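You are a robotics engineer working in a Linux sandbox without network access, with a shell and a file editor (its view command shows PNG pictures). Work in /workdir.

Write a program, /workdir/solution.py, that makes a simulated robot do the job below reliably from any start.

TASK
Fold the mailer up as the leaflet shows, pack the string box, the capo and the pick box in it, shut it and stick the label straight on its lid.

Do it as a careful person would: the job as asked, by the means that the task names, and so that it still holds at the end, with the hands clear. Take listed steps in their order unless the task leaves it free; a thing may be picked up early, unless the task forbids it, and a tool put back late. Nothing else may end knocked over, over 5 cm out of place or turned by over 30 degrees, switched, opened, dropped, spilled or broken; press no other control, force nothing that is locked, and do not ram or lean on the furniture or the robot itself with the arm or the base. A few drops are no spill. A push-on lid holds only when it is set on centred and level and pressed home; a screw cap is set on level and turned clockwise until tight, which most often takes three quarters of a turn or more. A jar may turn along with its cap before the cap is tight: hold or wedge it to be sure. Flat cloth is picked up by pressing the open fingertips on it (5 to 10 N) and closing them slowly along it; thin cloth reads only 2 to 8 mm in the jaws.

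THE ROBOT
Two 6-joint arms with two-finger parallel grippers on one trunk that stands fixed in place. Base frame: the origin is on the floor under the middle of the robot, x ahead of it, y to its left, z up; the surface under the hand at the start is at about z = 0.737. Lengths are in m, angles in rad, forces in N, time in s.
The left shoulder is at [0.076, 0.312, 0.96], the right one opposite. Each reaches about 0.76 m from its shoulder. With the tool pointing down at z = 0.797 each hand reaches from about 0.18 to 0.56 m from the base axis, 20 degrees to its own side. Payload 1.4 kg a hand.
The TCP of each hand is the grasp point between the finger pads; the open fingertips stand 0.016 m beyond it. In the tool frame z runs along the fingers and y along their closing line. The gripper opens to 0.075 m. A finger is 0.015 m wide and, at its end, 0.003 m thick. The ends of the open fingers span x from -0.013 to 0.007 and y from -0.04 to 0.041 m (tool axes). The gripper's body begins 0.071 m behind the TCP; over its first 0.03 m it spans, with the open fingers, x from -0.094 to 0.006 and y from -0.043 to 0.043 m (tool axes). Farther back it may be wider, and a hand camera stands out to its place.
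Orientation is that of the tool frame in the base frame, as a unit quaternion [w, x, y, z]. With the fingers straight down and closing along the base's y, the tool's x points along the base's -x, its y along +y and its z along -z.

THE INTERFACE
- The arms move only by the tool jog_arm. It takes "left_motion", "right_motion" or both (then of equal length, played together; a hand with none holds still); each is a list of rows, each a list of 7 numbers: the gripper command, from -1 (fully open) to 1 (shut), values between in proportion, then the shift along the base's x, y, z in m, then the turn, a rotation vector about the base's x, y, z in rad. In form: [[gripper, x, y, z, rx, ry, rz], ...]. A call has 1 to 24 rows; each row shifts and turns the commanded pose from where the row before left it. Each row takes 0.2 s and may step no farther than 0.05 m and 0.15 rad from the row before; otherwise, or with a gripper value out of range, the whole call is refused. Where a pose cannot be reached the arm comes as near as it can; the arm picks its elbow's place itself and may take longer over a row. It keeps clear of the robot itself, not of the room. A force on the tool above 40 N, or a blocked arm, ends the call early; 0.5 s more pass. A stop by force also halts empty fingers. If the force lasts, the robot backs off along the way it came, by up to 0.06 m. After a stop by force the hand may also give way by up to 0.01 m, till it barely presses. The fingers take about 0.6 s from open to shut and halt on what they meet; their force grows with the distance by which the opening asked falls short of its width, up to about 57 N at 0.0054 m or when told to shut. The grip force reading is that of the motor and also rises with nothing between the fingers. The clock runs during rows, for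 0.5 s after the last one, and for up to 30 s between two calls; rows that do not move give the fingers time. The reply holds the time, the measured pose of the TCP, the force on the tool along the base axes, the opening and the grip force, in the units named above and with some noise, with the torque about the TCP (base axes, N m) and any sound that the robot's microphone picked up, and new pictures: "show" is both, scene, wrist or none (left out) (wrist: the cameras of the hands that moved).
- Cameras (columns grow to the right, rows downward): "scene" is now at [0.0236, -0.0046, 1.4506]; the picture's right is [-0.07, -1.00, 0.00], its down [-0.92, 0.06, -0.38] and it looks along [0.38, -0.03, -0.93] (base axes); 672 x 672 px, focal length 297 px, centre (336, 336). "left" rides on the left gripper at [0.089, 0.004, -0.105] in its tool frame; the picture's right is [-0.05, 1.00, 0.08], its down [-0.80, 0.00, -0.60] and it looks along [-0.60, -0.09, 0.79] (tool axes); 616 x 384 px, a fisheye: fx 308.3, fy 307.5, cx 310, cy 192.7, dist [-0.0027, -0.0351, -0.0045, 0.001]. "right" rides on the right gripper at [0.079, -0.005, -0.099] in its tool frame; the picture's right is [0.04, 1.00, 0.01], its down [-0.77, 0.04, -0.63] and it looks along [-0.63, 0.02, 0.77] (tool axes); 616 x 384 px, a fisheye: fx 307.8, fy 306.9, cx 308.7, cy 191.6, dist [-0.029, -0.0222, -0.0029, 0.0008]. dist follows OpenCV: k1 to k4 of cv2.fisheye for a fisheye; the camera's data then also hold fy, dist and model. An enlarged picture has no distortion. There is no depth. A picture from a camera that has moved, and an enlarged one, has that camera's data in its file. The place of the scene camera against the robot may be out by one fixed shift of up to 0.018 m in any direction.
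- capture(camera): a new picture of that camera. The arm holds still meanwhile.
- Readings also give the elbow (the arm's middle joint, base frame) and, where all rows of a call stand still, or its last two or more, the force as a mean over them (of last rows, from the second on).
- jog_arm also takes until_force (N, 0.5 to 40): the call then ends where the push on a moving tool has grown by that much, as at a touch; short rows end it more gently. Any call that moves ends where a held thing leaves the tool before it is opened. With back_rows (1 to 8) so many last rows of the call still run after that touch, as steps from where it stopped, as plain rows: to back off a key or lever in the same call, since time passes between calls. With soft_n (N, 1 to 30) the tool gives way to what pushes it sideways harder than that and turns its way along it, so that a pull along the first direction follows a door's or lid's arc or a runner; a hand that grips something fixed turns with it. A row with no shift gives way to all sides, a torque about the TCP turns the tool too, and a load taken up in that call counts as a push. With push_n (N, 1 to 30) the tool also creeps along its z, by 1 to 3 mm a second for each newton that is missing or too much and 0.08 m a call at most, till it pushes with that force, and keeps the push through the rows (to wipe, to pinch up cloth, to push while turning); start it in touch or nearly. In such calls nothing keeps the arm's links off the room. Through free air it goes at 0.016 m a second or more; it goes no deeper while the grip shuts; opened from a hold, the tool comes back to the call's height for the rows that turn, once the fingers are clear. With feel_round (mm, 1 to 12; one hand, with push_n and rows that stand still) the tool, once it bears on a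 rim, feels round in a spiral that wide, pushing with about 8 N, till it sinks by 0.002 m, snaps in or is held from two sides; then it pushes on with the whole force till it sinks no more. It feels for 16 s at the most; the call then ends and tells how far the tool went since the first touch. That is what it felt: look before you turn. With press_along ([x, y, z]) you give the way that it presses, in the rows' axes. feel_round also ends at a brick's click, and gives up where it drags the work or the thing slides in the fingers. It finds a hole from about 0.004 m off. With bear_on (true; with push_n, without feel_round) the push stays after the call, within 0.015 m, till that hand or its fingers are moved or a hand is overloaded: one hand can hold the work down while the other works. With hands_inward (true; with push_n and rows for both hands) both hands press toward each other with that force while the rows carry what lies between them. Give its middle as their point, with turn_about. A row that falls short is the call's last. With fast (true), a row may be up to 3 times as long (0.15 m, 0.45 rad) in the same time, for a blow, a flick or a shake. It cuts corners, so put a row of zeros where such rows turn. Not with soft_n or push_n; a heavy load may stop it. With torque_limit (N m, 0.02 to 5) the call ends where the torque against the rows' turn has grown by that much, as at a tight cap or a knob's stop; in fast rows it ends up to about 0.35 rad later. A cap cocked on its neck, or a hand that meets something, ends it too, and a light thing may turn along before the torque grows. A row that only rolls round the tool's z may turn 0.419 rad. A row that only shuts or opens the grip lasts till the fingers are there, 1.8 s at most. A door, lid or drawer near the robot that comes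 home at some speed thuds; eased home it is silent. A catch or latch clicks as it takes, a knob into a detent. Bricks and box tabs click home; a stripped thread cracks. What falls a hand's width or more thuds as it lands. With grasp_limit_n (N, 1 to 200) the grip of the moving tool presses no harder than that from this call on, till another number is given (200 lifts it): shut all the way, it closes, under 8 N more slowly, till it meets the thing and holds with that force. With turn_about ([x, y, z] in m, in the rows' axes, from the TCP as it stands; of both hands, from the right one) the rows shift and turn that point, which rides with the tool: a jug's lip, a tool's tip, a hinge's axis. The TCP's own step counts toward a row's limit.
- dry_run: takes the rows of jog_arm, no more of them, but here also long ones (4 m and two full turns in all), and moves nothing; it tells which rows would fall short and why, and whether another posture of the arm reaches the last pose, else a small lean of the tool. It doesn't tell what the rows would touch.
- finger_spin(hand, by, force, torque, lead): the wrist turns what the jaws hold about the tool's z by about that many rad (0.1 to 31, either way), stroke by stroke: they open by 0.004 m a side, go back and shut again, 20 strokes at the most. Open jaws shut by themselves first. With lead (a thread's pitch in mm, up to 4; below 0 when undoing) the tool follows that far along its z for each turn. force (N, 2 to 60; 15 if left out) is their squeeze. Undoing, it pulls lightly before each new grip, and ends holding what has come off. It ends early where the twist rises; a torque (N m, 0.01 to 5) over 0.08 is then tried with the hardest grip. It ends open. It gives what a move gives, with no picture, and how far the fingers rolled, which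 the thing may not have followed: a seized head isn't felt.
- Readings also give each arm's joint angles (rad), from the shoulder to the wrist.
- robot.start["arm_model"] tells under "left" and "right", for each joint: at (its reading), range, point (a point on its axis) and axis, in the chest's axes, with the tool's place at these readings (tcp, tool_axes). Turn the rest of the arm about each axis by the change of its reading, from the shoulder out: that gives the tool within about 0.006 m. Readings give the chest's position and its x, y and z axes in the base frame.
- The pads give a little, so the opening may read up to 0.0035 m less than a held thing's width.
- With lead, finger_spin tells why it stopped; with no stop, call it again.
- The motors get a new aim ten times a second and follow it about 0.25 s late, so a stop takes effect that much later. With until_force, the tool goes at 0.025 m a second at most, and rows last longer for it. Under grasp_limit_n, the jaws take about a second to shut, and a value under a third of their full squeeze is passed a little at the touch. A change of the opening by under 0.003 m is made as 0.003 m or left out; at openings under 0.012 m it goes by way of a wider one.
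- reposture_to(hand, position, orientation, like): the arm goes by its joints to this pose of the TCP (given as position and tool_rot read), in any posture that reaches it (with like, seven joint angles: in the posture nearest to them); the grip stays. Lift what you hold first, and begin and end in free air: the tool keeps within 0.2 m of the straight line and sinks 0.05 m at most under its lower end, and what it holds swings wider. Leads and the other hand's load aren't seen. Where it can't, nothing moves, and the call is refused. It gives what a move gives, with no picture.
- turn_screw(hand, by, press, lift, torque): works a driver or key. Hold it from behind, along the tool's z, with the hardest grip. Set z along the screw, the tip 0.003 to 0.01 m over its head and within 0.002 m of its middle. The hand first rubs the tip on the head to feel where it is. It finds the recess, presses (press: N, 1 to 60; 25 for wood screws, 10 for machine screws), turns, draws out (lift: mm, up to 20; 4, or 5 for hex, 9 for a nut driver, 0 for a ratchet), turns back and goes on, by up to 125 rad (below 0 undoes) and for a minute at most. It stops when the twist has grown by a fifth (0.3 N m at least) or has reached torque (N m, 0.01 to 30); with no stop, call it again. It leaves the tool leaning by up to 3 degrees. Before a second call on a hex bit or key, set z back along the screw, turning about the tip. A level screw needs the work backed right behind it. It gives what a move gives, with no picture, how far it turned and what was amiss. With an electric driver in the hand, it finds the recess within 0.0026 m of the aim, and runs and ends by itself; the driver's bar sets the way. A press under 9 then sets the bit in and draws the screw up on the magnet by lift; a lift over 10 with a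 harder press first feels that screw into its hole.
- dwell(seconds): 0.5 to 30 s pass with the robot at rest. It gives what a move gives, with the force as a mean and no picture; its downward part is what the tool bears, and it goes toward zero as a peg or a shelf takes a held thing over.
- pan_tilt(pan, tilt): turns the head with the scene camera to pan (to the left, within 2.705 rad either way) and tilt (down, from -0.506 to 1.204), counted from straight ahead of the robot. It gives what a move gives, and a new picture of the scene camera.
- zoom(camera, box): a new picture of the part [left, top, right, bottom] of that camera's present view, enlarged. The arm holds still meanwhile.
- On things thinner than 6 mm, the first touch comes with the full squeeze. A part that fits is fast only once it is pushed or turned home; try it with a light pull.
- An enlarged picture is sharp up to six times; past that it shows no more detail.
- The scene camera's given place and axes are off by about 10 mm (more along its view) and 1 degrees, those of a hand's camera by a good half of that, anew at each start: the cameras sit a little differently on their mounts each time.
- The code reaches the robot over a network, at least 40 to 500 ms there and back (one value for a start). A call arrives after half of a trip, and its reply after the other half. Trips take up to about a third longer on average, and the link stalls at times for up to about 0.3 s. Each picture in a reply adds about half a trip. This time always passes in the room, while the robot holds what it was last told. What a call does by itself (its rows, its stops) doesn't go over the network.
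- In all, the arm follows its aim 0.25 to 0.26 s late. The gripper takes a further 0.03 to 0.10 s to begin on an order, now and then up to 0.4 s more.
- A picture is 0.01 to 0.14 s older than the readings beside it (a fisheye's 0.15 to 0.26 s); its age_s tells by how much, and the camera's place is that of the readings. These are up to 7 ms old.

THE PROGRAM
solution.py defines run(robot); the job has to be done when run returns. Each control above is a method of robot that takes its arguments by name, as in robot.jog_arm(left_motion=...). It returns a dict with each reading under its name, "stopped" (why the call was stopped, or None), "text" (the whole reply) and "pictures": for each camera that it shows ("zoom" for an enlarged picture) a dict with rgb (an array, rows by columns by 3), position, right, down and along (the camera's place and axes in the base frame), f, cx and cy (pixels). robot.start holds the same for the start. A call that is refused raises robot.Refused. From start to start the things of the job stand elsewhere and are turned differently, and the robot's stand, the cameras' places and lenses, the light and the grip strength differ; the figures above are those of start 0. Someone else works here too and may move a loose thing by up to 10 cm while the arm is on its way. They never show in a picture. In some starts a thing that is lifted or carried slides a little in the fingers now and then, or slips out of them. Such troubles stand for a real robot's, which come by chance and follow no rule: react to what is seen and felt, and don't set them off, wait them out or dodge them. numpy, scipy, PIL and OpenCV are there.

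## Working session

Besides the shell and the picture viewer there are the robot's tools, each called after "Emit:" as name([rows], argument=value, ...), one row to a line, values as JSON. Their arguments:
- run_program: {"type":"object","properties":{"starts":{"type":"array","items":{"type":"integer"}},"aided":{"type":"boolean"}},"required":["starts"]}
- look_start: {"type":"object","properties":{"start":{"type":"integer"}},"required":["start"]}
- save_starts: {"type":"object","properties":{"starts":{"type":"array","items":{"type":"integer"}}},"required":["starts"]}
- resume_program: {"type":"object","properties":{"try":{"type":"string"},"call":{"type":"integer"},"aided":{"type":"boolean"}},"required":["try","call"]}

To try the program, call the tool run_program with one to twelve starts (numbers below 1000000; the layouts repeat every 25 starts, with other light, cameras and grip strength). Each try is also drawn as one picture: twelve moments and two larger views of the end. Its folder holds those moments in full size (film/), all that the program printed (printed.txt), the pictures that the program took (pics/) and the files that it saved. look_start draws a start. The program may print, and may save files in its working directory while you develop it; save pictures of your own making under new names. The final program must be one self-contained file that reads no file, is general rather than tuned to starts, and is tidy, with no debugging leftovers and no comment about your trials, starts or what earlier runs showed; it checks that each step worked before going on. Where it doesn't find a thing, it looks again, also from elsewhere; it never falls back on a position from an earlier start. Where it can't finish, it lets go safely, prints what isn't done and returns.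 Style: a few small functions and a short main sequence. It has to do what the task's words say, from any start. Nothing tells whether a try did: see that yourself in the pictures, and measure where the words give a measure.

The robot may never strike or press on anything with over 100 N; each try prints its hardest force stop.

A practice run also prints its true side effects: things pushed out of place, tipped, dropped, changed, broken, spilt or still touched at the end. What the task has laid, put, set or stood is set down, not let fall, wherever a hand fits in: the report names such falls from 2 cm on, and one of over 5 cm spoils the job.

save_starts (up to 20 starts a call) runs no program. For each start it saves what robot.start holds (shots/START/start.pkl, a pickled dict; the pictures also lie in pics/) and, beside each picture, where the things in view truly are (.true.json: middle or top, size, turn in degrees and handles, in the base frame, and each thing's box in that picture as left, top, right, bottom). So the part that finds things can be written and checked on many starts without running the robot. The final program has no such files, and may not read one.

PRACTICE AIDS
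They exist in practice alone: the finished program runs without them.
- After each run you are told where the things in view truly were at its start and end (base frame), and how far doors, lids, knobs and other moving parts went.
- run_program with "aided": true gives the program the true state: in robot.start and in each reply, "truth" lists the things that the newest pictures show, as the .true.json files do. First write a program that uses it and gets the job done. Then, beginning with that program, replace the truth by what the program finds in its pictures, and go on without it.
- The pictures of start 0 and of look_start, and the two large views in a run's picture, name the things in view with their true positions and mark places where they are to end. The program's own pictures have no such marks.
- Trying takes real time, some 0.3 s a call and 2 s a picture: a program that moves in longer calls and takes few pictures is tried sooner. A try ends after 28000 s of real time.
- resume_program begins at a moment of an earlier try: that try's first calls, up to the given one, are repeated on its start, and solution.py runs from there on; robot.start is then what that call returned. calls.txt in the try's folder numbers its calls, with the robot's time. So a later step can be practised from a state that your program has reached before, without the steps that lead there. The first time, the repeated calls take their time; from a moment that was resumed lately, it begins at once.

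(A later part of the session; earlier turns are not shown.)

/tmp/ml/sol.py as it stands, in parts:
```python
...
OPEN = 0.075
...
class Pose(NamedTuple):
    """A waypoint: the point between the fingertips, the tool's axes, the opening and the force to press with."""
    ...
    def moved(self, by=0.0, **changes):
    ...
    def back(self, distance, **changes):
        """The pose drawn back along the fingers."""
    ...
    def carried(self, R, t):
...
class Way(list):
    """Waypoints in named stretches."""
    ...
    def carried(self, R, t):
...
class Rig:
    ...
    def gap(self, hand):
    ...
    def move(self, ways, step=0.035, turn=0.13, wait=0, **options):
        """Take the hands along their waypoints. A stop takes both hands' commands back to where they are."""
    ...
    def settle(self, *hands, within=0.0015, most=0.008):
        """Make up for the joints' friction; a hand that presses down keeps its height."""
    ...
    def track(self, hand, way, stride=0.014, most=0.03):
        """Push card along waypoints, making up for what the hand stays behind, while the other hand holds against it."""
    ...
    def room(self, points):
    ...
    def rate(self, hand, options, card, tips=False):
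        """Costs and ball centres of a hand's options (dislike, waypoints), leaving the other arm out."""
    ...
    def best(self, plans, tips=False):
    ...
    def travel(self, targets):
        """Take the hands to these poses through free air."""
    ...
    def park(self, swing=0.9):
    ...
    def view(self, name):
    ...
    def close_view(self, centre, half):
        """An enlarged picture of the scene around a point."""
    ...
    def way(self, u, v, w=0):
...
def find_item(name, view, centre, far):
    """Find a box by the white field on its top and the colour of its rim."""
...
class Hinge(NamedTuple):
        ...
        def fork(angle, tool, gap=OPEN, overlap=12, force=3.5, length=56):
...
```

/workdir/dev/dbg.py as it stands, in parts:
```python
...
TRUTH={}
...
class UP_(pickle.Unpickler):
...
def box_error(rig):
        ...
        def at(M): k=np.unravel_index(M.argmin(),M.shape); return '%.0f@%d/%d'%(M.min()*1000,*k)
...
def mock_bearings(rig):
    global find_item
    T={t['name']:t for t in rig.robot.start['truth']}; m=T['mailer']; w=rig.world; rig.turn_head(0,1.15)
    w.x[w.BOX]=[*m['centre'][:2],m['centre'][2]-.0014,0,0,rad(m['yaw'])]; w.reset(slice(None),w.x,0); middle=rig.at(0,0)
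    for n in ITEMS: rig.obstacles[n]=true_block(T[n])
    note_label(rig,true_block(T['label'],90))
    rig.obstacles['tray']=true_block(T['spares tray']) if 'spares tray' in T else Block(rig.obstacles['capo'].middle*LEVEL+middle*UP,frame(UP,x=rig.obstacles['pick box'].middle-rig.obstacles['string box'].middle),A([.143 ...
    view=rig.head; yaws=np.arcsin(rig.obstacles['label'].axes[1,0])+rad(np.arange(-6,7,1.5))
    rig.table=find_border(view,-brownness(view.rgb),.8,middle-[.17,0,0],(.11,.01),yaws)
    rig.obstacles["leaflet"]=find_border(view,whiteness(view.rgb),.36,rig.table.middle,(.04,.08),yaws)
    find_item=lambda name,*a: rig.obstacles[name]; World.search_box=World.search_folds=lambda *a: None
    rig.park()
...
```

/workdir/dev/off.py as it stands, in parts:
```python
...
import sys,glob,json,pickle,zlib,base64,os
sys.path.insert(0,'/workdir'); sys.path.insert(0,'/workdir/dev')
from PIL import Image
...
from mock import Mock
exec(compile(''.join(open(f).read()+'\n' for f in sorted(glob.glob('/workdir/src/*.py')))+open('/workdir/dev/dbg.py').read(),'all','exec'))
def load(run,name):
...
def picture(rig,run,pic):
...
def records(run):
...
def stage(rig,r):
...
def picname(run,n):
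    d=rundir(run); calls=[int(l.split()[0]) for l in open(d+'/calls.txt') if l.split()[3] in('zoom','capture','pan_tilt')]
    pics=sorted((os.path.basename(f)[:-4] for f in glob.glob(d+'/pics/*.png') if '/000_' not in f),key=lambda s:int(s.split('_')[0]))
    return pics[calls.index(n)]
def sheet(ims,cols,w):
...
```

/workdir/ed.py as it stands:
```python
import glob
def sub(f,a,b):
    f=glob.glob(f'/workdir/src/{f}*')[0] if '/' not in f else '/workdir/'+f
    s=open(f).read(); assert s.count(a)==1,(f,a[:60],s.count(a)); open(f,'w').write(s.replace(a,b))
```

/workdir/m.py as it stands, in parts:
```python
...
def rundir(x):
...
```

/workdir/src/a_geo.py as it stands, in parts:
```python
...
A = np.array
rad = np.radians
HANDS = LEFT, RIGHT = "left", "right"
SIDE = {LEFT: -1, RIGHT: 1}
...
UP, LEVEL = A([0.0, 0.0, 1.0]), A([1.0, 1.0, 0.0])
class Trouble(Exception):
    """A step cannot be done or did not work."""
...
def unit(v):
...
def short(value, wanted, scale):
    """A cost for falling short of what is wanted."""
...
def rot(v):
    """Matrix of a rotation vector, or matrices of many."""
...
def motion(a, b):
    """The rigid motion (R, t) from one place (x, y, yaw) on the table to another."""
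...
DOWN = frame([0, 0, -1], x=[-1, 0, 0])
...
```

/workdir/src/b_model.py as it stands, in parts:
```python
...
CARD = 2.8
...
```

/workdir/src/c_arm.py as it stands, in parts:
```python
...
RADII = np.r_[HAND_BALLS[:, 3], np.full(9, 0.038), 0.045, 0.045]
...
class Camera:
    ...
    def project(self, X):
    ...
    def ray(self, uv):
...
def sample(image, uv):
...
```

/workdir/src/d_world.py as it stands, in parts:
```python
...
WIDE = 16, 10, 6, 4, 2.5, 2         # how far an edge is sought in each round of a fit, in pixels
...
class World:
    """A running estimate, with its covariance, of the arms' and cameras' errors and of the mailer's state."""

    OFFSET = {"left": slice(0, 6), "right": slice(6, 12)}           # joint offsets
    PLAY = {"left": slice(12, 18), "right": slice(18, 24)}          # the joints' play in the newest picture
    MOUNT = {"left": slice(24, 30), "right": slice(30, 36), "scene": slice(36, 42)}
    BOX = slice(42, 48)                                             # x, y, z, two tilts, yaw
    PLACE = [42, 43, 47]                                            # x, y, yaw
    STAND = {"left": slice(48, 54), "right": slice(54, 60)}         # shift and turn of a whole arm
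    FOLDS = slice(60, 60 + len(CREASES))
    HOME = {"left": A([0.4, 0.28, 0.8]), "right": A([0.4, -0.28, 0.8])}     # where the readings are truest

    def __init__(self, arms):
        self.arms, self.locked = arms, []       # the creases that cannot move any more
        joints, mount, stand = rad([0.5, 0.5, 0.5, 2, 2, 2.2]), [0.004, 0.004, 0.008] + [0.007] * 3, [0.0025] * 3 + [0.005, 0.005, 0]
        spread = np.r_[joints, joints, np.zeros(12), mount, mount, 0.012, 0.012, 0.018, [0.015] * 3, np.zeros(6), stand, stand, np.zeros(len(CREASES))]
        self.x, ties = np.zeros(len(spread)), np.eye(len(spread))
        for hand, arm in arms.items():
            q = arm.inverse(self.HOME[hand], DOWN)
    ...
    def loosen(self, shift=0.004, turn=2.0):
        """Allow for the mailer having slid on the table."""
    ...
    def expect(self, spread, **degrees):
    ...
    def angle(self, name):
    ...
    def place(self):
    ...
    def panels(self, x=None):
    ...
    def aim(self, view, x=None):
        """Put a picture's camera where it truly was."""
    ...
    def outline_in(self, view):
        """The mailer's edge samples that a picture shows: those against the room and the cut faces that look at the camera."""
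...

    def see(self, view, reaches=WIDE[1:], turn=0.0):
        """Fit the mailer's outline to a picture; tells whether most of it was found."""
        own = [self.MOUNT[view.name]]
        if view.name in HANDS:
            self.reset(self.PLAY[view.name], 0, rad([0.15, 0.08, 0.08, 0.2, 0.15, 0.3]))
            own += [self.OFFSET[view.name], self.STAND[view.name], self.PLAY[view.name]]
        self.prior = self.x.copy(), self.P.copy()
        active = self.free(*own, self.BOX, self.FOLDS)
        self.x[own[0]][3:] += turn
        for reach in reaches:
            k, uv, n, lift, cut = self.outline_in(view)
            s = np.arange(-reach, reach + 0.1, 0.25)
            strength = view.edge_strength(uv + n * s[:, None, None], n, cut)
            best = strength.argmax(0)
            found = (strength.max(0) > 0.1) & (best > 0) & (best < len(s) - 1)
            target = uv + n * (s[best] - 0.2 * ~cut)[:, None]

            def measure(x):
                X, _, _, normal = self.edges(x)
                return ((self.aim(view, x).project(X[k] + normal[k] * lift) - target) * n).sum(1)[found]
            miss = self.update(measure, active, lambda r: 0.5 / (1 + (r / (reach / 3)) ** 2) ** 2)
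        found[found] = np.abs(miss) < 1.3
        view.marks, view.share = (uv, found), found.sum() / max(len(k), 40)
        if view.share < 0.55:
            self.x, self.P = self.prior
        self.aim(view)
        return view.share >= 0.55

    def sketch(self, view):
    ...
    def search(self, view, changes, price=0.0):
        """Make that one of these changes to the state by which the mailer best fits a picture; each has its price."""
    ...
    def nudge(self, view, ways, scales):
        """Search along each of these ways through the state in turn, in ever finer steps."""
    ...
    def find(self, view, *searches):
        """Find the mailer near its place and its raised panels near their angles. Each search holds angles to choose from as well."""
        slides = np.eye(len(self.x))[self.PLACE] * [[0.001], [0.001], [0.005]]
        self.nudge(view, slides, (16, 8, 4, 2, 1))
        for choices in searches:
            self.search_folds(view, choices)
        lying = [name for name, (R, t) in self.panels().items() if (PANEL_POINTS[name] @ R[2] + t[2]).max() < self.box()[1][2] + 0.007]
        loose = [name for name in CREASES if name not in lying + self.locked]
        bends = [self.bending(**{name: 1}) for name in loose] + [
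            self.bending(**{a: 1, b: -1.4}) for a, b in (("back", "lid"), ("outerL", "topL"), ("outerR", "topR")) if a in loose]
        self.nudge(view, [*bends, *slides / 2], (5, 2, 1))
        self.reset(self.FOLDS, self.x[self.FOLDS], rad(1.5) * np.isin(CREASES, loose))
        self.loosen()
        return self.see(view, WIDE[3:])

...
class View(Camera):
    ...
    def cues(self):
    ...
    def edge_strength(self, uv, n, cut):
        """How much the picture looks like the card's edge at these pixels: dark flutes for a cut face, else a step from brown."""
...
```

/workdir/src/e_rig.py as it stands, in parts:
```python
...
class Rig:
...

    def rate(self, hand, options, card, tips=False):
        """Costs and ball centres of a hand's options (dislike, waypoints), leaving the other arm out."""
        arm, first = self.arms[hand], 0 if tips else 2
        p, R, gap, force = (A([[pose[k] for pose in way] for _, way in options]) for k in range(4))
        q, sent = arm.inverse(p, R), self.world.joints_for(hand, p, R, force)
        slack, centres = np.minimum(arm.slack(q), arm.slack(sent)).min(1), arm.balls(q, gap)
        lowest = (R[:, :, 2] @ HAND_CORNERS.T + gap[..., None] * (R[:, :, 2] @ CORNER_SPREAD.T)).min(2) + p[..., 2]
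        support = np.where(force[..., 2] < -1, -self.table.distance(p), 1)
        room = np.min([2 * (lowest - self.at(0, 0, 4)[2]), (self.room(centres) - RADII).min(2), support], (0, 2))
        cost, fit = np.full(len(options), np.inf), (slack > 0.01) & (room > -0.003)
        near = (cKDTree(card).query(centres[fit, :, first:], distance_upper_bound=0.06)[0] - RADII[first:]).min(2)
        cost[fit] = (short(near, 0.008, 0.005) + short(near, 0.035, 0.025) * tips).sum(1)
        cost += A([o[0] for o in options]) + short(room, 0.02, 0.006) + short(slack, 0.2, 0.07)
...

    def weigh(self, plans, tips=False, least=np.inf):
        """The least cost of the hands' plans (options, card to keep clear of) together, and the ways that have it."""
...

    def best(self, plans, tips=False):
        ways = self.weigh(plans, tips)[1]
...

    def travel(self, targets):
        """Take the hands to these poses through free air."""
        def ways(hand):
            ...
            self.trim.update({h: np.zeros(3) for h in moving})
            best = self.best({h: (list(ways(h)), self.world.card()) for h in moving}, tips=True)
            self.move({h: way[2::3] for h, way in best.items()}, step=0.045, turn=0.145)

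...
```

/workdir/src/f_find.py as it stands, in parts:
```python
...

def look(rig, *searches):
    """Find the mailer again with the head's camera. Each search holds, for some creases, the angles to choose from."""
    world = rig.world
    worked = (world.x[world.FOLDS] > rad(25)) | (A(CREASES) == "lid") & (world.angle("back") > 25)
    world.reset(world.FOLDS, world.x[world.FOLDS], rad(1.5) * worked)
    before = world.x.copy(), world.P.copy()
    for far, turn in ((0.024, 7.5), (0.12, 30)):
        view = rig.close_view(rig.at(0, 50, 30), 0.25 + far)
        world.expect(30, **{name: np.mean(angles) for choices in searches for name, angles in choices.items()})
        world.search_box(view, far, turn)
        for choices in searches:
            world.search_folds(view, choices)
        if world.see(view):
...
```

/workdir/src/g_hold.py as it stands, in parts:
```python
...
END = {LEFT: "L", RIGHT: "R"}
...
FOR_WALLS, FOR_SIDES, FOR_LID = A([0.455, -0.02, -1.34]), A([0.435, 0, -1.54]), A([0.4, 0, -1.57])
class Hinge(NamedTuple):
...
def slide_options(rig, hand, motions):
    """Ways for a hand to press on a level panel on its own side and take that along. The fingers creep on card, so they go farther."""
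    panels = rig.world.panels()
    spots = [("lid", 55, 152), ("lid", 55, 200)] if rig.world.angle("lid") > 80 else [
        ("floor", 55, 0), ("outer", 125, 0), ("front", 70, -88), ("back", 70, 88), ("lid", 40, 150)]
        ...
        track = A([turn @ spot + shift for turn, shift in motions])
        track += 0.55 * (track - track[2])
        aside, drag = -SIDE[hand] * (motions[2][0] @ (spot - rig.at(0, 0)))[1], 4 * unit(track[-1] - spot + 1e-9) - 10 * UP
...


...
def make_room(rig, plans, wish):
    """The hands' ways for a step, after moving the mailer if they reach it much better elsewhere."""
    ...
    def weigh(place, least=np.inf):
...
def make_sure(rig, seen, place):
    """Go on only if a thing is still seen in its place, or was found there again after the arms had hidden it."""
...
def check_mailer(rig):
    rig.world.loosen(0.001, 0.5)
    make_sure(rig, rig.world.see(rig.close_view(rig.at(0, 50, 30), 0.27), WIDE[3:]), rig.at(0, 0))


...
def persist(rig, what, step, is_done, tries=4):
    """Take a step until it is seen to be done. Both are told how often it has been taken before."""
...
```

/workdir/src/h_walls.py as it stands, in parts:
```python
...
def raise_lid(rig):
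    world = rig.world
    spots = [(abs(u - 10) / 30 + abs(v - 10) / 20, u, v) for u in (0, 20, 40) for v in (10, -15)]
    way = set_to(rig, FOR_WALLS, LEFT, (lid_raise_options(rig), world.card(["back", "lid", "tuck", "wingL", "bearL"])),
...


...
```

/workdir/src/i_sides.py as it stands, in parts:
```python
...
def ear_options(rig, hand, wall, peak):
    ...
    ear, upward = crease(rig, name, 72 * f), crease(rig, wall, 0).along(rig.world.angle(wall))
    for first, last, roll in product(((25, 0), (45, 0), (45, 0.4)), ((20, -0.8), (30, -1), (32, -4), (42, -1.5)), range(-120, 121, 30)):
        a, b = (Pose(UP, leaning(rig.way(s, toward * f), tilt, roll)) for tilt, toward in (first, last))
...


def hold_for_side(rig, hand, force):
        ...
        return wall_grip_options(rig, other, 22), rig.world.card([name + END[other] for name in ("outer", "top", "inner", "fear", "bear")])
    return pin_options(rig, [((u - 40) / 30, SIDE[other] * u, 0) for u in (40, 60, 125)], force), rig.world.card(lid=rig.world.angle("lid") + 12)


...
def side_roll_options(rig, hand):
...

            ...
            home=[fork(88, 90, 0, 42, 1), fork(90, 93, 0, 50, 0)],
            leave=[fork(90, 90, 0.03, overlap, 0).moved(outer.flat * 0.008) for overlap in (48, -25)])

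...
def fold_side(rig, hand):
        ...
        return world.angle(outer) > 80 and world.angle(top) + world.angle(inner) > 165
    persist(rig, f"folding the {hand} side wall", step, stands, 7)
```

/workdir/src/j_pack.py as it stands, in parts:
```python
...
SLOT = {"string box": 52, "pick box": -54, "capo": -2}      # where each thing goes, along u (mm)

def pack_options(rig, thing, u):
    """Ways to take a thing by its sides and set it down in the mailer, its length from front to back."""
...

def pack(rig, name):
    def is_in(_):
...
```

```bash
cd /workdir && cat > /tmp/e1.py <<'E'
import sys; sys.path.insert(0,'/workdir')
from ed import sub
sub('d_','''    def see(self, view, reaches=WIDE[1:], turn=0.0):
        """Fit the mailer's outline to a picture; tells whether most of it was found."""''','''    def see(self, view, reaches=WIDE[1:], turn=0.0, least=0.55):
        """Fit the mailer's outline to a picture; tells whether at least that share of it was found."""''')
sub('d_','''        if view.share < 0.55:
            self.x, self.P = self.prior
        self.aim(view)
        return view.share >= 0.55
''','''        if view.share < least:
            self.x, self.P = self.prior
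        self.aim(view)
        return view.share >= least

    def search_turn(self, view):
        """The turn of a camera that best lays the mailer's outline on the picture."""
        (_, uv, n, _, cut), options = self.outline_in(view), []
        shifts = np.stack(np.meshgrid(*[np.arange(-42, 43, 3)] * 2), -1).reshape(-1, 1, 2)
        for roll in rad(np.arange(-6, 7, 2)):
            rolled = view.project(view.p + view.ray(uv) @ rot(view.R[:, 2] * roll))
            score = np.clip(view.edge_strength(rolled + shifts, 4 * n, cut), 0, 0.35).sum(1)
            du, dv = shifts[score.argmax(), 0] / view.f
            options.append((score.max(), dv, -du, -roll))
        return A(max(options)[1:])
''')
sub('d_','''        slides = np.eye(len(self.x))[self.PLACE] * [[0.001], [0.001], [0.005]]
        self.nudge(view, slides, (16, 8, 4, 2, 1))
''','''        self.nudge(view, self.SLIDES, (8, 4, 2, 1))
''')
sub('d_','*slides / 2]','*self.SLIDES / 2]')
sub('d_','return self.see(view, WIDE[3:])','return self.see(view, WIDE[3:], least=0.47)')
sub('d_','''    HOME = {''','''    SLIDES = np.eye(FOLDS.stop)[PLACE] * [[0.001], [0.001], [0.005]]        # the mailer's least moves on the table
    HOME = {''')
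s=open('/workdir/src/f_find.py').read(); i=s.index('def look(')
s=s[:i]+'''def look(rig, *searches):
    """Find the mailer again with the head's camera. Each search holds, for some creases, the angles to choose from."""
    world, folds = rig.world, rig.world.x[rig.world.FOLDS].copy()
    for far in (120, 280, 120, 0):
        if world.find(rig.close_view(rig.at(0, 50, 30), 0.275), *searches):
            return
        world.x[world.FOLDS] = folds
        rig.park(1.2)
        slides = product(*[range(-far, far + 1, 20)] * 2, range(-120, 121, 40))
        world.search(rig.close_view(rig.at(0, 50, 30), 0.25 + far / 1000), A(list(slides)) @ world.SLIDES)
    raise Trouble("the mailer is not to be made out")
'''
open('/workdir/src/f_find.py','w').write(s)
sub('dev/dbg.py','World.search_box=World.search_folds=lambda *a: None','World.search=lambda *a: None')
E
python3 /tmp/e1.py; grep -n "def edge_strength" -A5 /tmp/src_bak2/d_world.py
cat > dev/ev2.py <<'E'
exec(open('/workdir/dev/off.py').read())
print=builtins.print
for run in sys.argv[1:]:
    rig=load(run,0); w=rig.world
    for r in records(run):
        if r['searches'] is not None or r['name']!='scene': continue
        v=stage(rig,r); TRUTH['mailer']=r['box']; e0=box_error(rig); p=w.place(); w.nudge(v,w.SLIDES,(16,8,4,2))
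        print(run[4:],r['n'],e0,((w.place()-p)*[1000,1000,57.3]).round(), 'back %.0f'%w.angle('back'))
E
python3 dev/ev2.py 101_start16 101_start12 | tr -s ' ' | paste - - | cut -c1-200
```

```text
296:    def edge_strength(self, uv, n, cut, blur=1):
297-        """How much the picture looks like the card's edge at these pixels: dark flutes for a cut face, else a step from brown."""
298-        if blur not in self.cues:
299-            self.cues[blur] = [cv2.GaussianBlur(cue(self.rgb), (0, 0), 0.6 * blur - 0.5) for cue in (brownness, flutes)]
300-        brown, dark = self.cues[blur]
301-        return np.where(cut, sample(dark, uv) * (1.5 + blur / 2), sample(brown, uv - n * blur) - sample(brown, uv + n * blur))
start16 73 err [0 0 0] [ 2. 0. -1.] back 0	start16 84 err [0 0 0] [0. 0. 0.] back 0
start16 96 err [0 0 0] [0. 0. 1.] back 0	start16 120 err [0 0 0] [2. 2. 0.] back 0
start16 161 err [0 0 0] [0. 0. 0.] back 0	start16 197 err [0 0 0] [0. 0. 0.] back 20
start16 212 err [0 0 0] [2. 0. 0.] back 20	start16 227 err [0 0 0] [2. 0. 0.] back 52
start16 243 err [0 0 0] [ 32. -32. -5.] back 142	start16 250 err [0 0 0] [24. 4. 7.] back 142
start16 264 err [0 0 0] [20. 2. 2.] back 142	start16 271 err [0 0 0] [2. 0. 1.] back 80
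start16 284 err [0 0 0] [2. 0. 0.] back 75	start16 297 err [0 0 0] [2. 0. 0.] back 75
start16 304 err [0 0 0] [0. 0. 0.] back 74	start16 320 err [0 0 0] [0. 0. 0.] back 74
start16 335 err [0 0 0] [0. 2. 0.] back 74	start16 348 err [0 0 0] [2. 0. 0.] back 74
start16 363 err [0 0 0] [2. 0. 0.] back 75	start16 378 err [0 0 0] [0. 0. 1.] back 75
start16 395 err [0 0 0] [0. 0. 0.] back 75	start16 410 err [0 0 0] [0. 0. 1.] back 75
start16 416 err [0 0 0] [0. 0. 1.] back 76	start16 428 err [0 0 0] [2. 0. 0.] back 76
start16 434 err [0 0 0] [0. 0. 0.] back 75	start16 449 err [0 0 0] [2. 0. 0.] back 69
start16 475 err [0 0 0] [0. 0. 0.] back 65	start16 481 err [0 0 0] [0. 0. 1.] back 65
start16 502 err [0 0 0] [0. 0. 1.] back 74	start16 552 err [0 0 0] [0. 0. 0.] back 81
start16 595 err [0 0 0] [2. 0. 0.] back 88	start16 601 err [0 0 0] [2. 0. 0.] back 88
start16 635 err [0 0 0] [0. 2. 0.] back 88	start16 675 err [0 0 0] [2. 0. 1.] back 88
start16 710 err [-5 12 4] [ 4. -12. -4.] back 89	start16 737 err [-6 16 7] [ 6. -16. -6.] back 89
start16 764 err [-5 7 4] [ 6. -8. -4.] back 90	start16 792 err [-4 4 3] [ 4. -4. -2.] back 90
start16 820 err [-2 3 2] [ 2. -4. -2.] back 90	start16 848 err [0 0 0] [0. 0. 0.] back 90
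start12 81 err [0 0 0] [0. 0. 0.] back 0	start12 97 err [0 0 0] [0. 0. 0.] back 0
start12 112 err [0 0 0] [0. 0. 0.] back 0	start12 138 err [0 0 0] [0. 0. 0.] back 0
start12 180 err [0 0 0] [0. 0. 1.] back 0	start12 192 err [0 0 0] [0. 0. 0.] back 0
start12 207 err [0 0 0] [0. 0. 0.] back 0	start12 234 err [0 0 0] [0. 0. 0.] back 21
start12 250 err [0 0 0] [0. 0. 1.] back 52	start12 256 err [0 0 0] [-2. 0. 0.] back 52
start12 272 err [0 0 0] [0. 0. 1.] back 142	start12 279 err [0 0 0] [0. 0. 1.] back 142
start12 296 err [0 0 0] [-2. 0. 1.] back 71	start12 302 err [0 0 0] [0. 0. 1.] back 77
start12 317 err [0 0 0] [-2. 0. 0.] back 77	start12 332 err [0 0 0] [-2. 0. 1.] back 75
start12 347 err [0 0 0] [2. 0. 1.] back 73	start12 353 err [0 0 0] [0. 0. 1.] back 73
start12 368 err [0 0 0] [0. 0. 1.] back 73	start12 384 err [0 0 0] [-2. 0. 1.] back 66
start12 390 err [0 0 0] [-2. 0. 1.] back 66	start12 406 err [0 0 0] [0. 0. 1.] back 75
start12 412 err [0 0 0] [0. 0. 1.] back 75	start12 437 err [0 0 0] [-2. -2. 1.] back 69
start12 454 err [0 0 0] [-2. 0. 1.] back 71	start12 476 err [ 2 1 -1] [-2. 0. 1.] back 70
start12 482 err [1 0 0] [-2. 0. 1.] back 70	start12 503 err [0 0 0] [0. 0. 1.] back 68
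start12 542 err [0 0 0] TILT 3 [ 2. 0. -2.] back 73	start12 549 err [0 0 0] TILT 3 [ 4. 0. -2.] back 73
start12 557 err [0 0 0] TILT 3 [ 4. 0. -2.] back 73	start12 565 err [0 0 0] TILT 3 [ 2. 0. -2.] back 69
```

```bash
cd /workdir && awk '$1>=662 && $1<=740' runs/101_start16/trace.txt | cut -c1-200; cat > /tmp/v.py <<'E'
exec(open('/workdir/dev/off.py').read())
run=sys.argv[1]; d=rundir(run)
calls=[(int(l.split()[0]),l.split()[3]) for l in open(d+'/calls.txt') if l.split()[3] in('zoom','capture','pan_tilt')]
ns=[]
for a in sys.argv[4:]:
    if '-' in a: lo,hi=map(int,a.split('-')); ns+=[n for n,_ in calls if lo<=n<=hi]
    else: ns.append(int(a))
ims=[]
for n in ns:
    im=A(Image.open(f'{d}/pics/{picname(run,n)}.png').convert('RGB')).copy(); cv2.putText(im,str(n),(5,30),0,1,(255,255,0),2); ims.append(im)
sheet(ims,int(sys.argv[2]),int(sys.argv[3]))
E
cp /tmp/v.py dev/v.py; python3 dev/v.py 101_start16 4 420 663-676 690-711
```

```text
662   look (0.436 0.068 -90) err [1 0 0] 
662 - packing the string box 0 t=1259
662   best 16 l[-289  -20   60] t35@2 c@2
675    see scene 0.59 n 158 [ 0.4 -0.2  0.1] err [0 0 0]
679    done F2/2 (0.435 0.068 -90) err [1 1 0] lid=2
686    see scene 0.65 n 360 [-0.2  0.1  0.6] err [1 1 1]
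686   look (0.435 0.068 -89) err [1 1 1] lid=2~10
689   look (0.435 0.068 -90) err [1 1 0] 
689 - packing the pick box 0 t=1302
689   best 13 l[-338  120   65] t25@-14 c@-14
692 packing the pick box: it is not seen where it was
694    done F3/1 (0.434 0.067 -90) err [0 0 0] 
697   look (0.435 0.068 -90) err [1 1 0] 
697 - packing the pick box 0 t=1316
697   best 13 l[-338  120   65] t25@-14 c@-14
710    see scene 0.12 n 228 [0. 0. 0.] err [-5 12  4]
710 packing the pick box: it is not seen where it was
711    done F3/1 (0.434 0.067 -90) err [-5 12  4] back=89
717   look (0.441 0.057 -95) err [0 0 1] 
717 - packing the pick box 0 t=1352
717   best 13 l[-357   85   65] t25@-7 c@-7
720 packing the pick box: it is not seen where it was
722    done F2/1 (0.441 0.057 -96) err [0 0 0] 
725   look (0.441 0.057 -96) err [0 0 0] 
725 - packing the pick box 0 t=1365
725   best 13 l[-357   85   65] t25@-7 c@-7
737    see scene 0.06 n 214 [0. 0. 0.] err [-6 16  7]
737 packing the pick box: it is not seen where it was
738    done F3/2 (0.441 0.057 -96) err [-6 16  7] front=89
```

View /tmp/a.png

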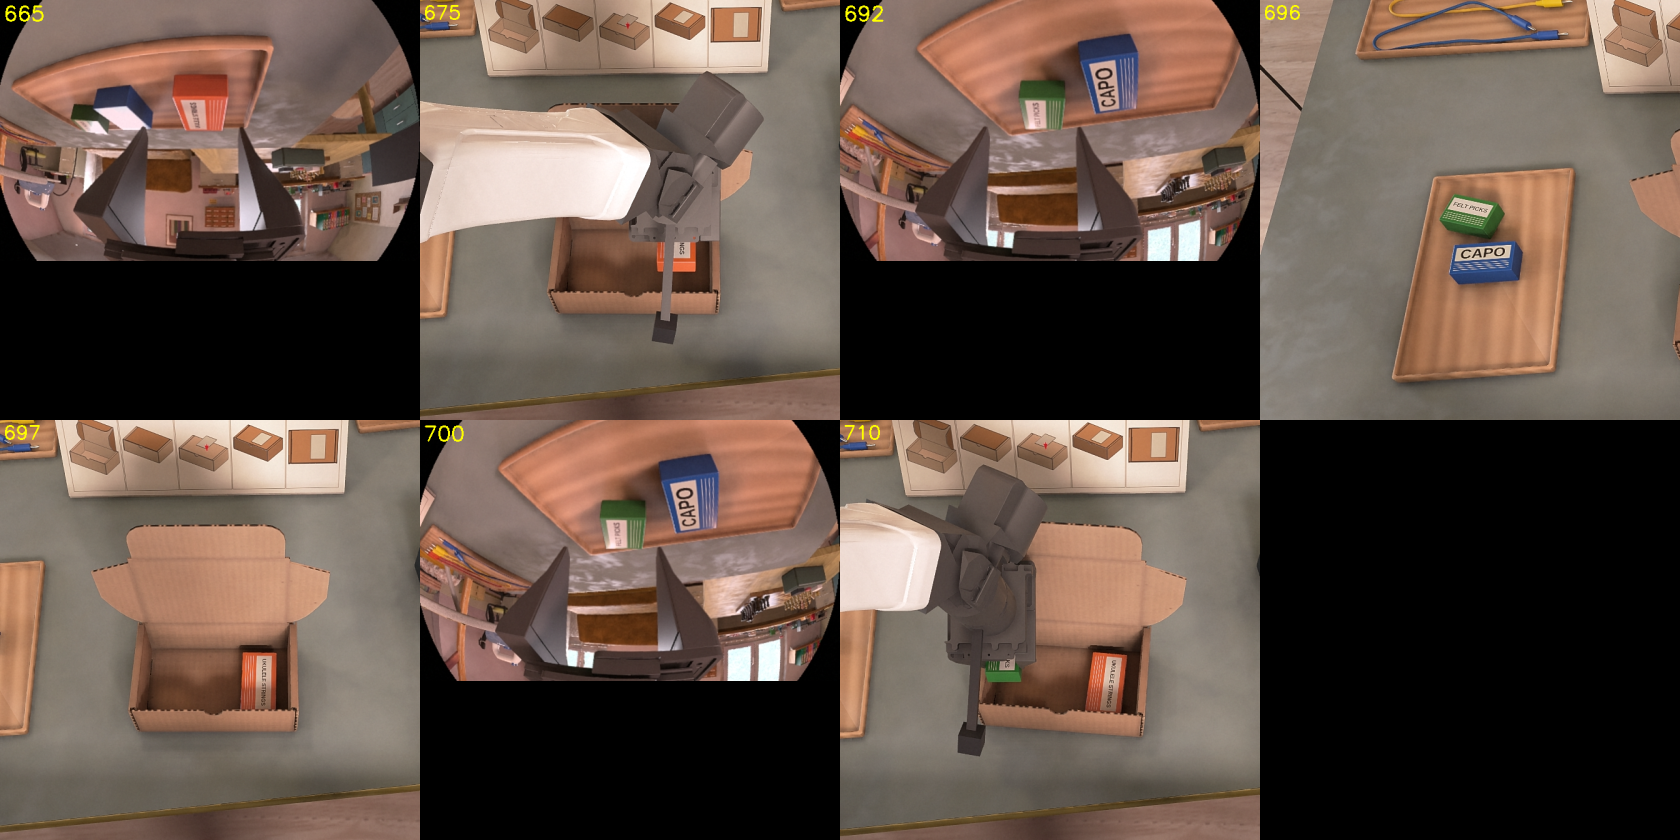

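```bash
cd /workdir && awk '$1>=60 && $1<=235' runs/101_start9/trace.txt | cut -c1-200; sed -n '160,186p' runs/101_start9/calls.txt | cut -c1-200
```

```text
75   bearings (0.471 0.047 -94) err [-3  1  0] 
75   table [330.   50.  736.3] leaflet [835.   60.  736.3]
76   look (0.472 0.046 -94) err [-2  0  0] 
76 - raising the front wall 0 t=133
76   plan 0 1s l[-134  -82   25] t6@-180 c@-90 | r[ 20 -48  21] t15@4 c@-86
99    peak (0.472 0.046 -94) err [-2  0  0] fearL=57 front=42
103    done F7/15 (0.472 0.046 -94) err [-2  0  0] fearL=9 front=17
107   look (0.472 0.046 -94) err [-2  0  0] 
107 - raising the front wall 1 t=201
107   plan 0 1s l[ -19 -105   59] t40@-141 c@-15 | r[15 10 21] t30@4 c@-59
115    see left 0.73 n 104 [-3.  -0.3 -0.5] err [-5  0  0]
139    done F12/20 (0.467 0.047 -94) err [-8  2  0] fearL=-3 fearR=-6 front=84
143   look (0.473 0.046 -94) err [-2  1  0] 
143 - raising the back wall 0 t=259
143   MOVE to (0.450 0.020 -74) crowd [0. 0. 0. 0. 0.]
143   best 5 l[-70 102  21] t15@-116 c@-26 | r[119  -6  21] t0@-180 c@-86
157    done F12/13 (0.450 0.020 -74) err [ 7  7 -2] 
160   look (0.435 0.010 -68) err [-2  1  0] 
160   plan 0 4s l[-134   82   25] t6@-180 c@-90 | r[20 48 21] t15@-56 c@-146
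162    see scene 0.69 n 296 [-1.8 -1.6  0.1] err [-3  3  0]
169    see left 0.42 n 37 [0. 0. 0.] err [-3  3  0]
180 raising the back wall: the fingers close on nothing
181    done F27/15 (0.435 0.007 -68) err [-3  5 -1] 
185   look (0.437 0.002 -67) err [-1  0  0] 
185 - raising the back wall 1 t=338
185   plan 0 1s l[-134   82   25] t6@180 c@-90 | r[20 48 21] t15@-83 c@-144
187    see scene 0.70 n 278 [-1.2 -1.6  0.1] err [-2  2  0]
192    see left 0.73 n 41 [ 1.3 -4.3 -0.1] err [-1 -2  0]
203 raising the back wall: the fingers close on nothing
204    done F27/16 (0.438 -0.004 -67) err [-1  0  0] 
208   look (0.438 -0.003 -67) err [-1  1  0] 
208 - raising the back wall 2 t=383
208   plan 0 1s l[-134   82   25] t6@180 c@-90 | r[20 48 21] t15@-53 c@-143
210    see scene 0.72 n 297 [-1.  -2.3  0.4] err [-2  2  0]
217    see left 0.64 n 47 [ 0.6 -3.5  0. ] err [-1 -2  0]
228 raising the back wall: the fingers close on nothing
229    done F26/13 (0.439 -0.010 -67) err [-1 -1 -1] 
233   look (0.438 -0.008 -66) err [-2  1  0] 
233 - raising the back wall 3 t=431
233   plan 0 1s l[-134   82   25] t6@180 c@-90 | r[20 48 21] t15@-54 c@-144
235    see scene 0.61 n 299 [-1.9 -1.2  0.4] err [-3  5  0]
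160 292.3 s zoom
161 298.1 s jog_arm
162 298.4 s zoom
163 299.7 s jog_arm
164 300.8 s jog_arm
165 301.8 s jog_arm
166 303.7 s jog_arm
167 305.1 s jog_arm
168 306.4 s dwell
169 306.8 s capture
170 308.5 s jog_arm
171 309.5 s jog_arm
172 310.6 s jog_arm
173 311.6 s jog_arm
174 312.7 s jog_arm
175 314.5 s jog_arm
176 316.4 s jog_arm
177 318.2 s jog_arm
178 322.1 s jog_arm
179 324.1 s jog_arm
180 327.0 s jog_arm
181 331.0 s jog_arm
182 332.4 s jog_arm
183 333.8 s jog_arm
184 338.2 s jog_arm
185 338.6 s zoom
186 344.9 s jog_arm
```

```bash
cd /workdir && cat > /tmp/e2.py <<'E'
import sys; sys.path.insert(0,'/workdir')
from ed import sub
sub('d_','''            score = np.clip(view.edge_strength(rolled + shifts, 4 * n, cut), 0, 0.35).sum(1)
''','''            score = np.clip(sample(brown, rolled + shifts - 4 * n) - sample(brown, rolled + shifts + 4 * n), 0, 0.35).sum(1)
''')
sub('d_','''        (_, uv, n, _, cut), options = self.outline_in(view), []''','''        (uv, n), brown, options = self.outline_in(view)[1:3], cv2.GaussianBlur(view.cues[0], (0, 0), 2), []''')
sub('g_','''    rig.world.loosen(0.001, 0.5)
    make_sure(rig, rig.world.see(rig.close_view(rig.at(0, 50, 30), 0.27), WIDE[3:]), rig.at(0, 0))
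''','''    """Look past the arms whether the mailer is still in its place."""
    world, before = rig.world, rig.world.x
    world.nudge(rig.close_view(rig.at(0, 50, 30), 0.27), world.SLIDES, (16, 8, 4, 2))
    moved, world.x = np.abs(world.x - before)[world.PLACE], before
    make_sure(rig, (moved < [0.007, 0.007, 0.05]).all(), rig.at(0, 0))
''')
sub('e_','''    def rate(self, hand, options, card, tips=False):
        """Costs and ball centres of a hand's options (dislike, waypoints), leaving the other arm out."""
        arm, first = self.arms[hand], 0 if tips else 2
''','''    def rate(self, hand, options, card, tips=0.0):
        """Costs and ball centres of a hand's options (dislike, waypoints). Fingertips that are to touch nothing need that much room."""
        arm, first, radii = self.arms[hand], 0 if tips else 2, np.maximum(RADII, tips * (np.arange(len(RADII)) < 2))
''')
sub('e_','(self.room(centres) - RADII).min(2), support]','(self.room(centres) - radii).min(2), support]')
sub('e_','''distance_upper_bound=0.06)[0] - RADII[first:]).min(2)
        cost[fit] = (short(near, 0.008, 0.005) + short(near, 0.035, 0.025) * tips).sum(1)''','''distance_upper_bound=0.06 + tips)[0] - radii[first:]).min(2)
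        cost[fit] = (short(near, 0.001, 0.0015) + short(near, 0.008, 0.005) + short(near, 0.035, 0.025) * (tips > 0)).sum(1)''')
sub('e_','def weigh(self, plans, tips=False,','def weigh(self, plans, tips=0.0,')
sub('e_','def best(self, plans, tips=False)','def best(self, plans, tips=0.0)')
sub('e_','''    def travel(self, targets):
        """Take the hands to these poses through free air."""''','''    def travel(self, targets, tips=0.004):
        """Take the hands to these poses through free air, with that much room for the fingertips and what they hold."""''')
sub('e_','for h in moving}, tips=True)','for h in moving}, tips)')
sub('g_','track += 0.55 * (track - track[2])','track += 0.5 * (track - track[2]) - 0.25 * (middles - middles[2])')
sub('g_','''    panels = rig.world.panels()
    spots = [("lid"''','''    panels, middles = rig.world.panels(), A([turn @ rig.at(0, 0) + shift for turn, shift in motions])
    spots = [("lid"''')
sub('h_','''    spots = [(abs(u - 10) / 30 + abs(v - 10) / 20, u, v) for u in (0, 20, 40) for v in (10, -15)]''','''    spots = [(u / 60 + abs(v - 10) / 20, u, v) for u in (20, 55, 85, 130) for v in (10, -15)]''')
sub('i_','((20, -0.8), (30, -1), (32, -4), (42, -1.5))','((9, -1.5), (20, -0.4), (20, -0.8), (30, -1), (32, -4), (42, -1.5))')
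sub('i_','for u in (40, 60, 125)], force), rig.world.card(lid=rig.world.angle("lid") + 12)','for u in (25, 40, 58)], force), rig.world.card(lid=rig.world.angle("lid") + 8)')
sub('i_','[((u - 40) / 30, SIDE[other] * u, 0)','[(abs(u - 40) / 30, SIDE[other] * u, -4)')
sub('i_','''            leave=[fork(90, 90, 0.03, overlap, 0).moved(outer.flat * 0.008) for overlap in (48, -25)])''','''            leave=[fork(90, 90, gap, overlap, 0).moved(outer.flat * out) for gap, overlap, out in (
                (0.03, 48, 0.008), (0.04, 20, 0.015), (0.07, -20, 0.035), (0.07, -70, 0.035))])''')
sub('i_','''    persist(rig, f"folding the {hand} side wall", step, stands, 7)
''','''    persist(rig, f"folding the {hand} side wall", step, stands, 7)
    finished = {outer: 90, top: 84, inner: 96, "fear" + END[hand]: 90, "bear" + END[hand]: 90, "front": 88, "back": 88}
    world.expect(0, **finished)
    world.locked += finished
''')
s=open('/workdir/src/j_pack.py').read(); i=s.index('def pack_options'); j=s.index('def pack(')
s=s[:i]+'''def pick_options(thing):
    """Ways to take a thing by its sides."""
    middle, axes, half = thing
    for quarter, lean, side in product(range(4), (-30, -15, 0, 15, 25, 35), (0, -7, 7, -14, 14)):
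        width, base = 2 * half[1 - quarter % 2], axes @ rot(UP * quarter * np.pi / 2)
        grip = Pose(middle + UP * (0.007 - half[2]), rot(base[:, 0] * rad(side)) @ base @ rot([0, -rad(lean), 0]) @ DOWN)
        ready = grip.moved(gap=min(width + 0.026, OPEN))
        if width < 0.063:
            yield (lean / 25) ** 2 + (side / 5) ** 2 + 3 * (quarter % 2), Way(
                near=[ready.moved(UP * h) for h in (0.075, 0.022)], take=[ready, grip], lift=[grip.moved(UP * h) for h in (0.025, 0.085)])


def place_options(rig, thing, grip, u):
    """Ways to set a thing that is held in this grip down in the mailer, its length from front to back."""
    across, level = np.arctan2(*(rig.way(0, 1) @ thing.axes)[1::-1]), unit(grip.R[:, 1] * LEVEL)
    width = 2 * thing.half @ np.abs(level @ thing.axes)
    for v, turn in product((4, -4, -12), (across, across + np.pi)):
        place = Pose(rig.at(u, v, CARD + 7 + abs(u) / 25), rot(rig.way(0, -1) * u / 440) @ rot(UP * turn) @ rot(np.cross(grip.R[:, 1], level)) @ grip.R)
        if v - thing.half[0] * 1000 > -48:
            yield (4 - v) / 10, Way(near=[place.moved(UP * h) for h in (0.08, 0.026)], lower=[place],
                                    leave=[place.moved(UP * h, gap=width + 0.007) for h in (0, 0.07)])


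def plan_packing(rig, name):
    """The hand, and its ways to take a thing and to set it down."""
    thing, card, plans = rig.obstacles.pop(name), rig.world.card(), []
    picks = list(pick_options(thing))
    for hand in HANDS:
        for (_, pick), cost in zip(picks, rig.rate(hand, picks, card)[0]):
            places = list(place_options(rig, thing, pick.take[1], SLOT[name]))
            R, t = motion(rig.world.place(), FOR_SIDES - [0, 0.08 * SIDE[hand], 0])
            elsewhere = rig.rate(hand, [(dislike + 15, way.carried(R, t)) for dislike, way in places], card @ R.T + t)[0].min()
            plans.append((cost + min(rig.rate(hand, places, card)[0].min(), elsewhere, 200), hand, pick, places))
    rig.obstacles[name] = thing
    cost, hand, pick, places = min(plans, key=lambda plan: plan[0])
    if cost == np.inf:
        raise Trouble("no hand reaches it")
    return hand, pick, make_room(rig, {hand: (places, card)}, FOR_SIDES)[hand]


def put_in(rig, name):
    world, thing, (hand, pick, place) = rig.world, rig.obstacles[name], plan_packing(rig, name)

    def check_grip():
        if rig.gap(hand) < 0.015:
            raise Trouble("it is not in the fingers")
    rig.travel({hand: pick[0]})
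    seen = find_item(name, rig.view(hand), thing.middle * LEVEL + rig.at(0, 0) * UP, 0.08)
    make_sure(rig, seen and np.linalg.norm(seen.middle - thing.middle) < 0.012 and abs(seen.axes[:, 0] @ thing.axes[:, 1]) < 0.15, thing.middle)
    pick = pick.carried(np.eye(3), ((seen or thing).middle - thing.middle) * LEVEL)
    rig.move({hand: pick.near})
    rig.settle(hand)
    rig.move({hand: pick.take[:1]}, step=0.012)
    rig.move({hand: pick.take[1:]}, wait=6, grasp_limit_n=10)
    rig.move({hand: pick.lift}, step=0.02)
    check_grip()
    rig.exits[hand] = [place[0], *pick[::-1]]
    rig.travel({hand: place[0]}, thing.half[0])
    check_mailer(rig)
    del rig.exits[hand]
    rig.move({hand: place.near}, step=0.02)
    rig.settle(hand)
    check_grip()
    rig.move({hand: place.lower}, step=0.01)
    rig.move({hand: place.leave}, step=0.015)
    rig.obstacles[name] = thing._replace(middle=place.lower[0].p)


'''+s[j:]
open('/workdir/src/j_pack.py','w').write(s)
E
python3 /tmp/e2.py
```

```text
(no output)
```

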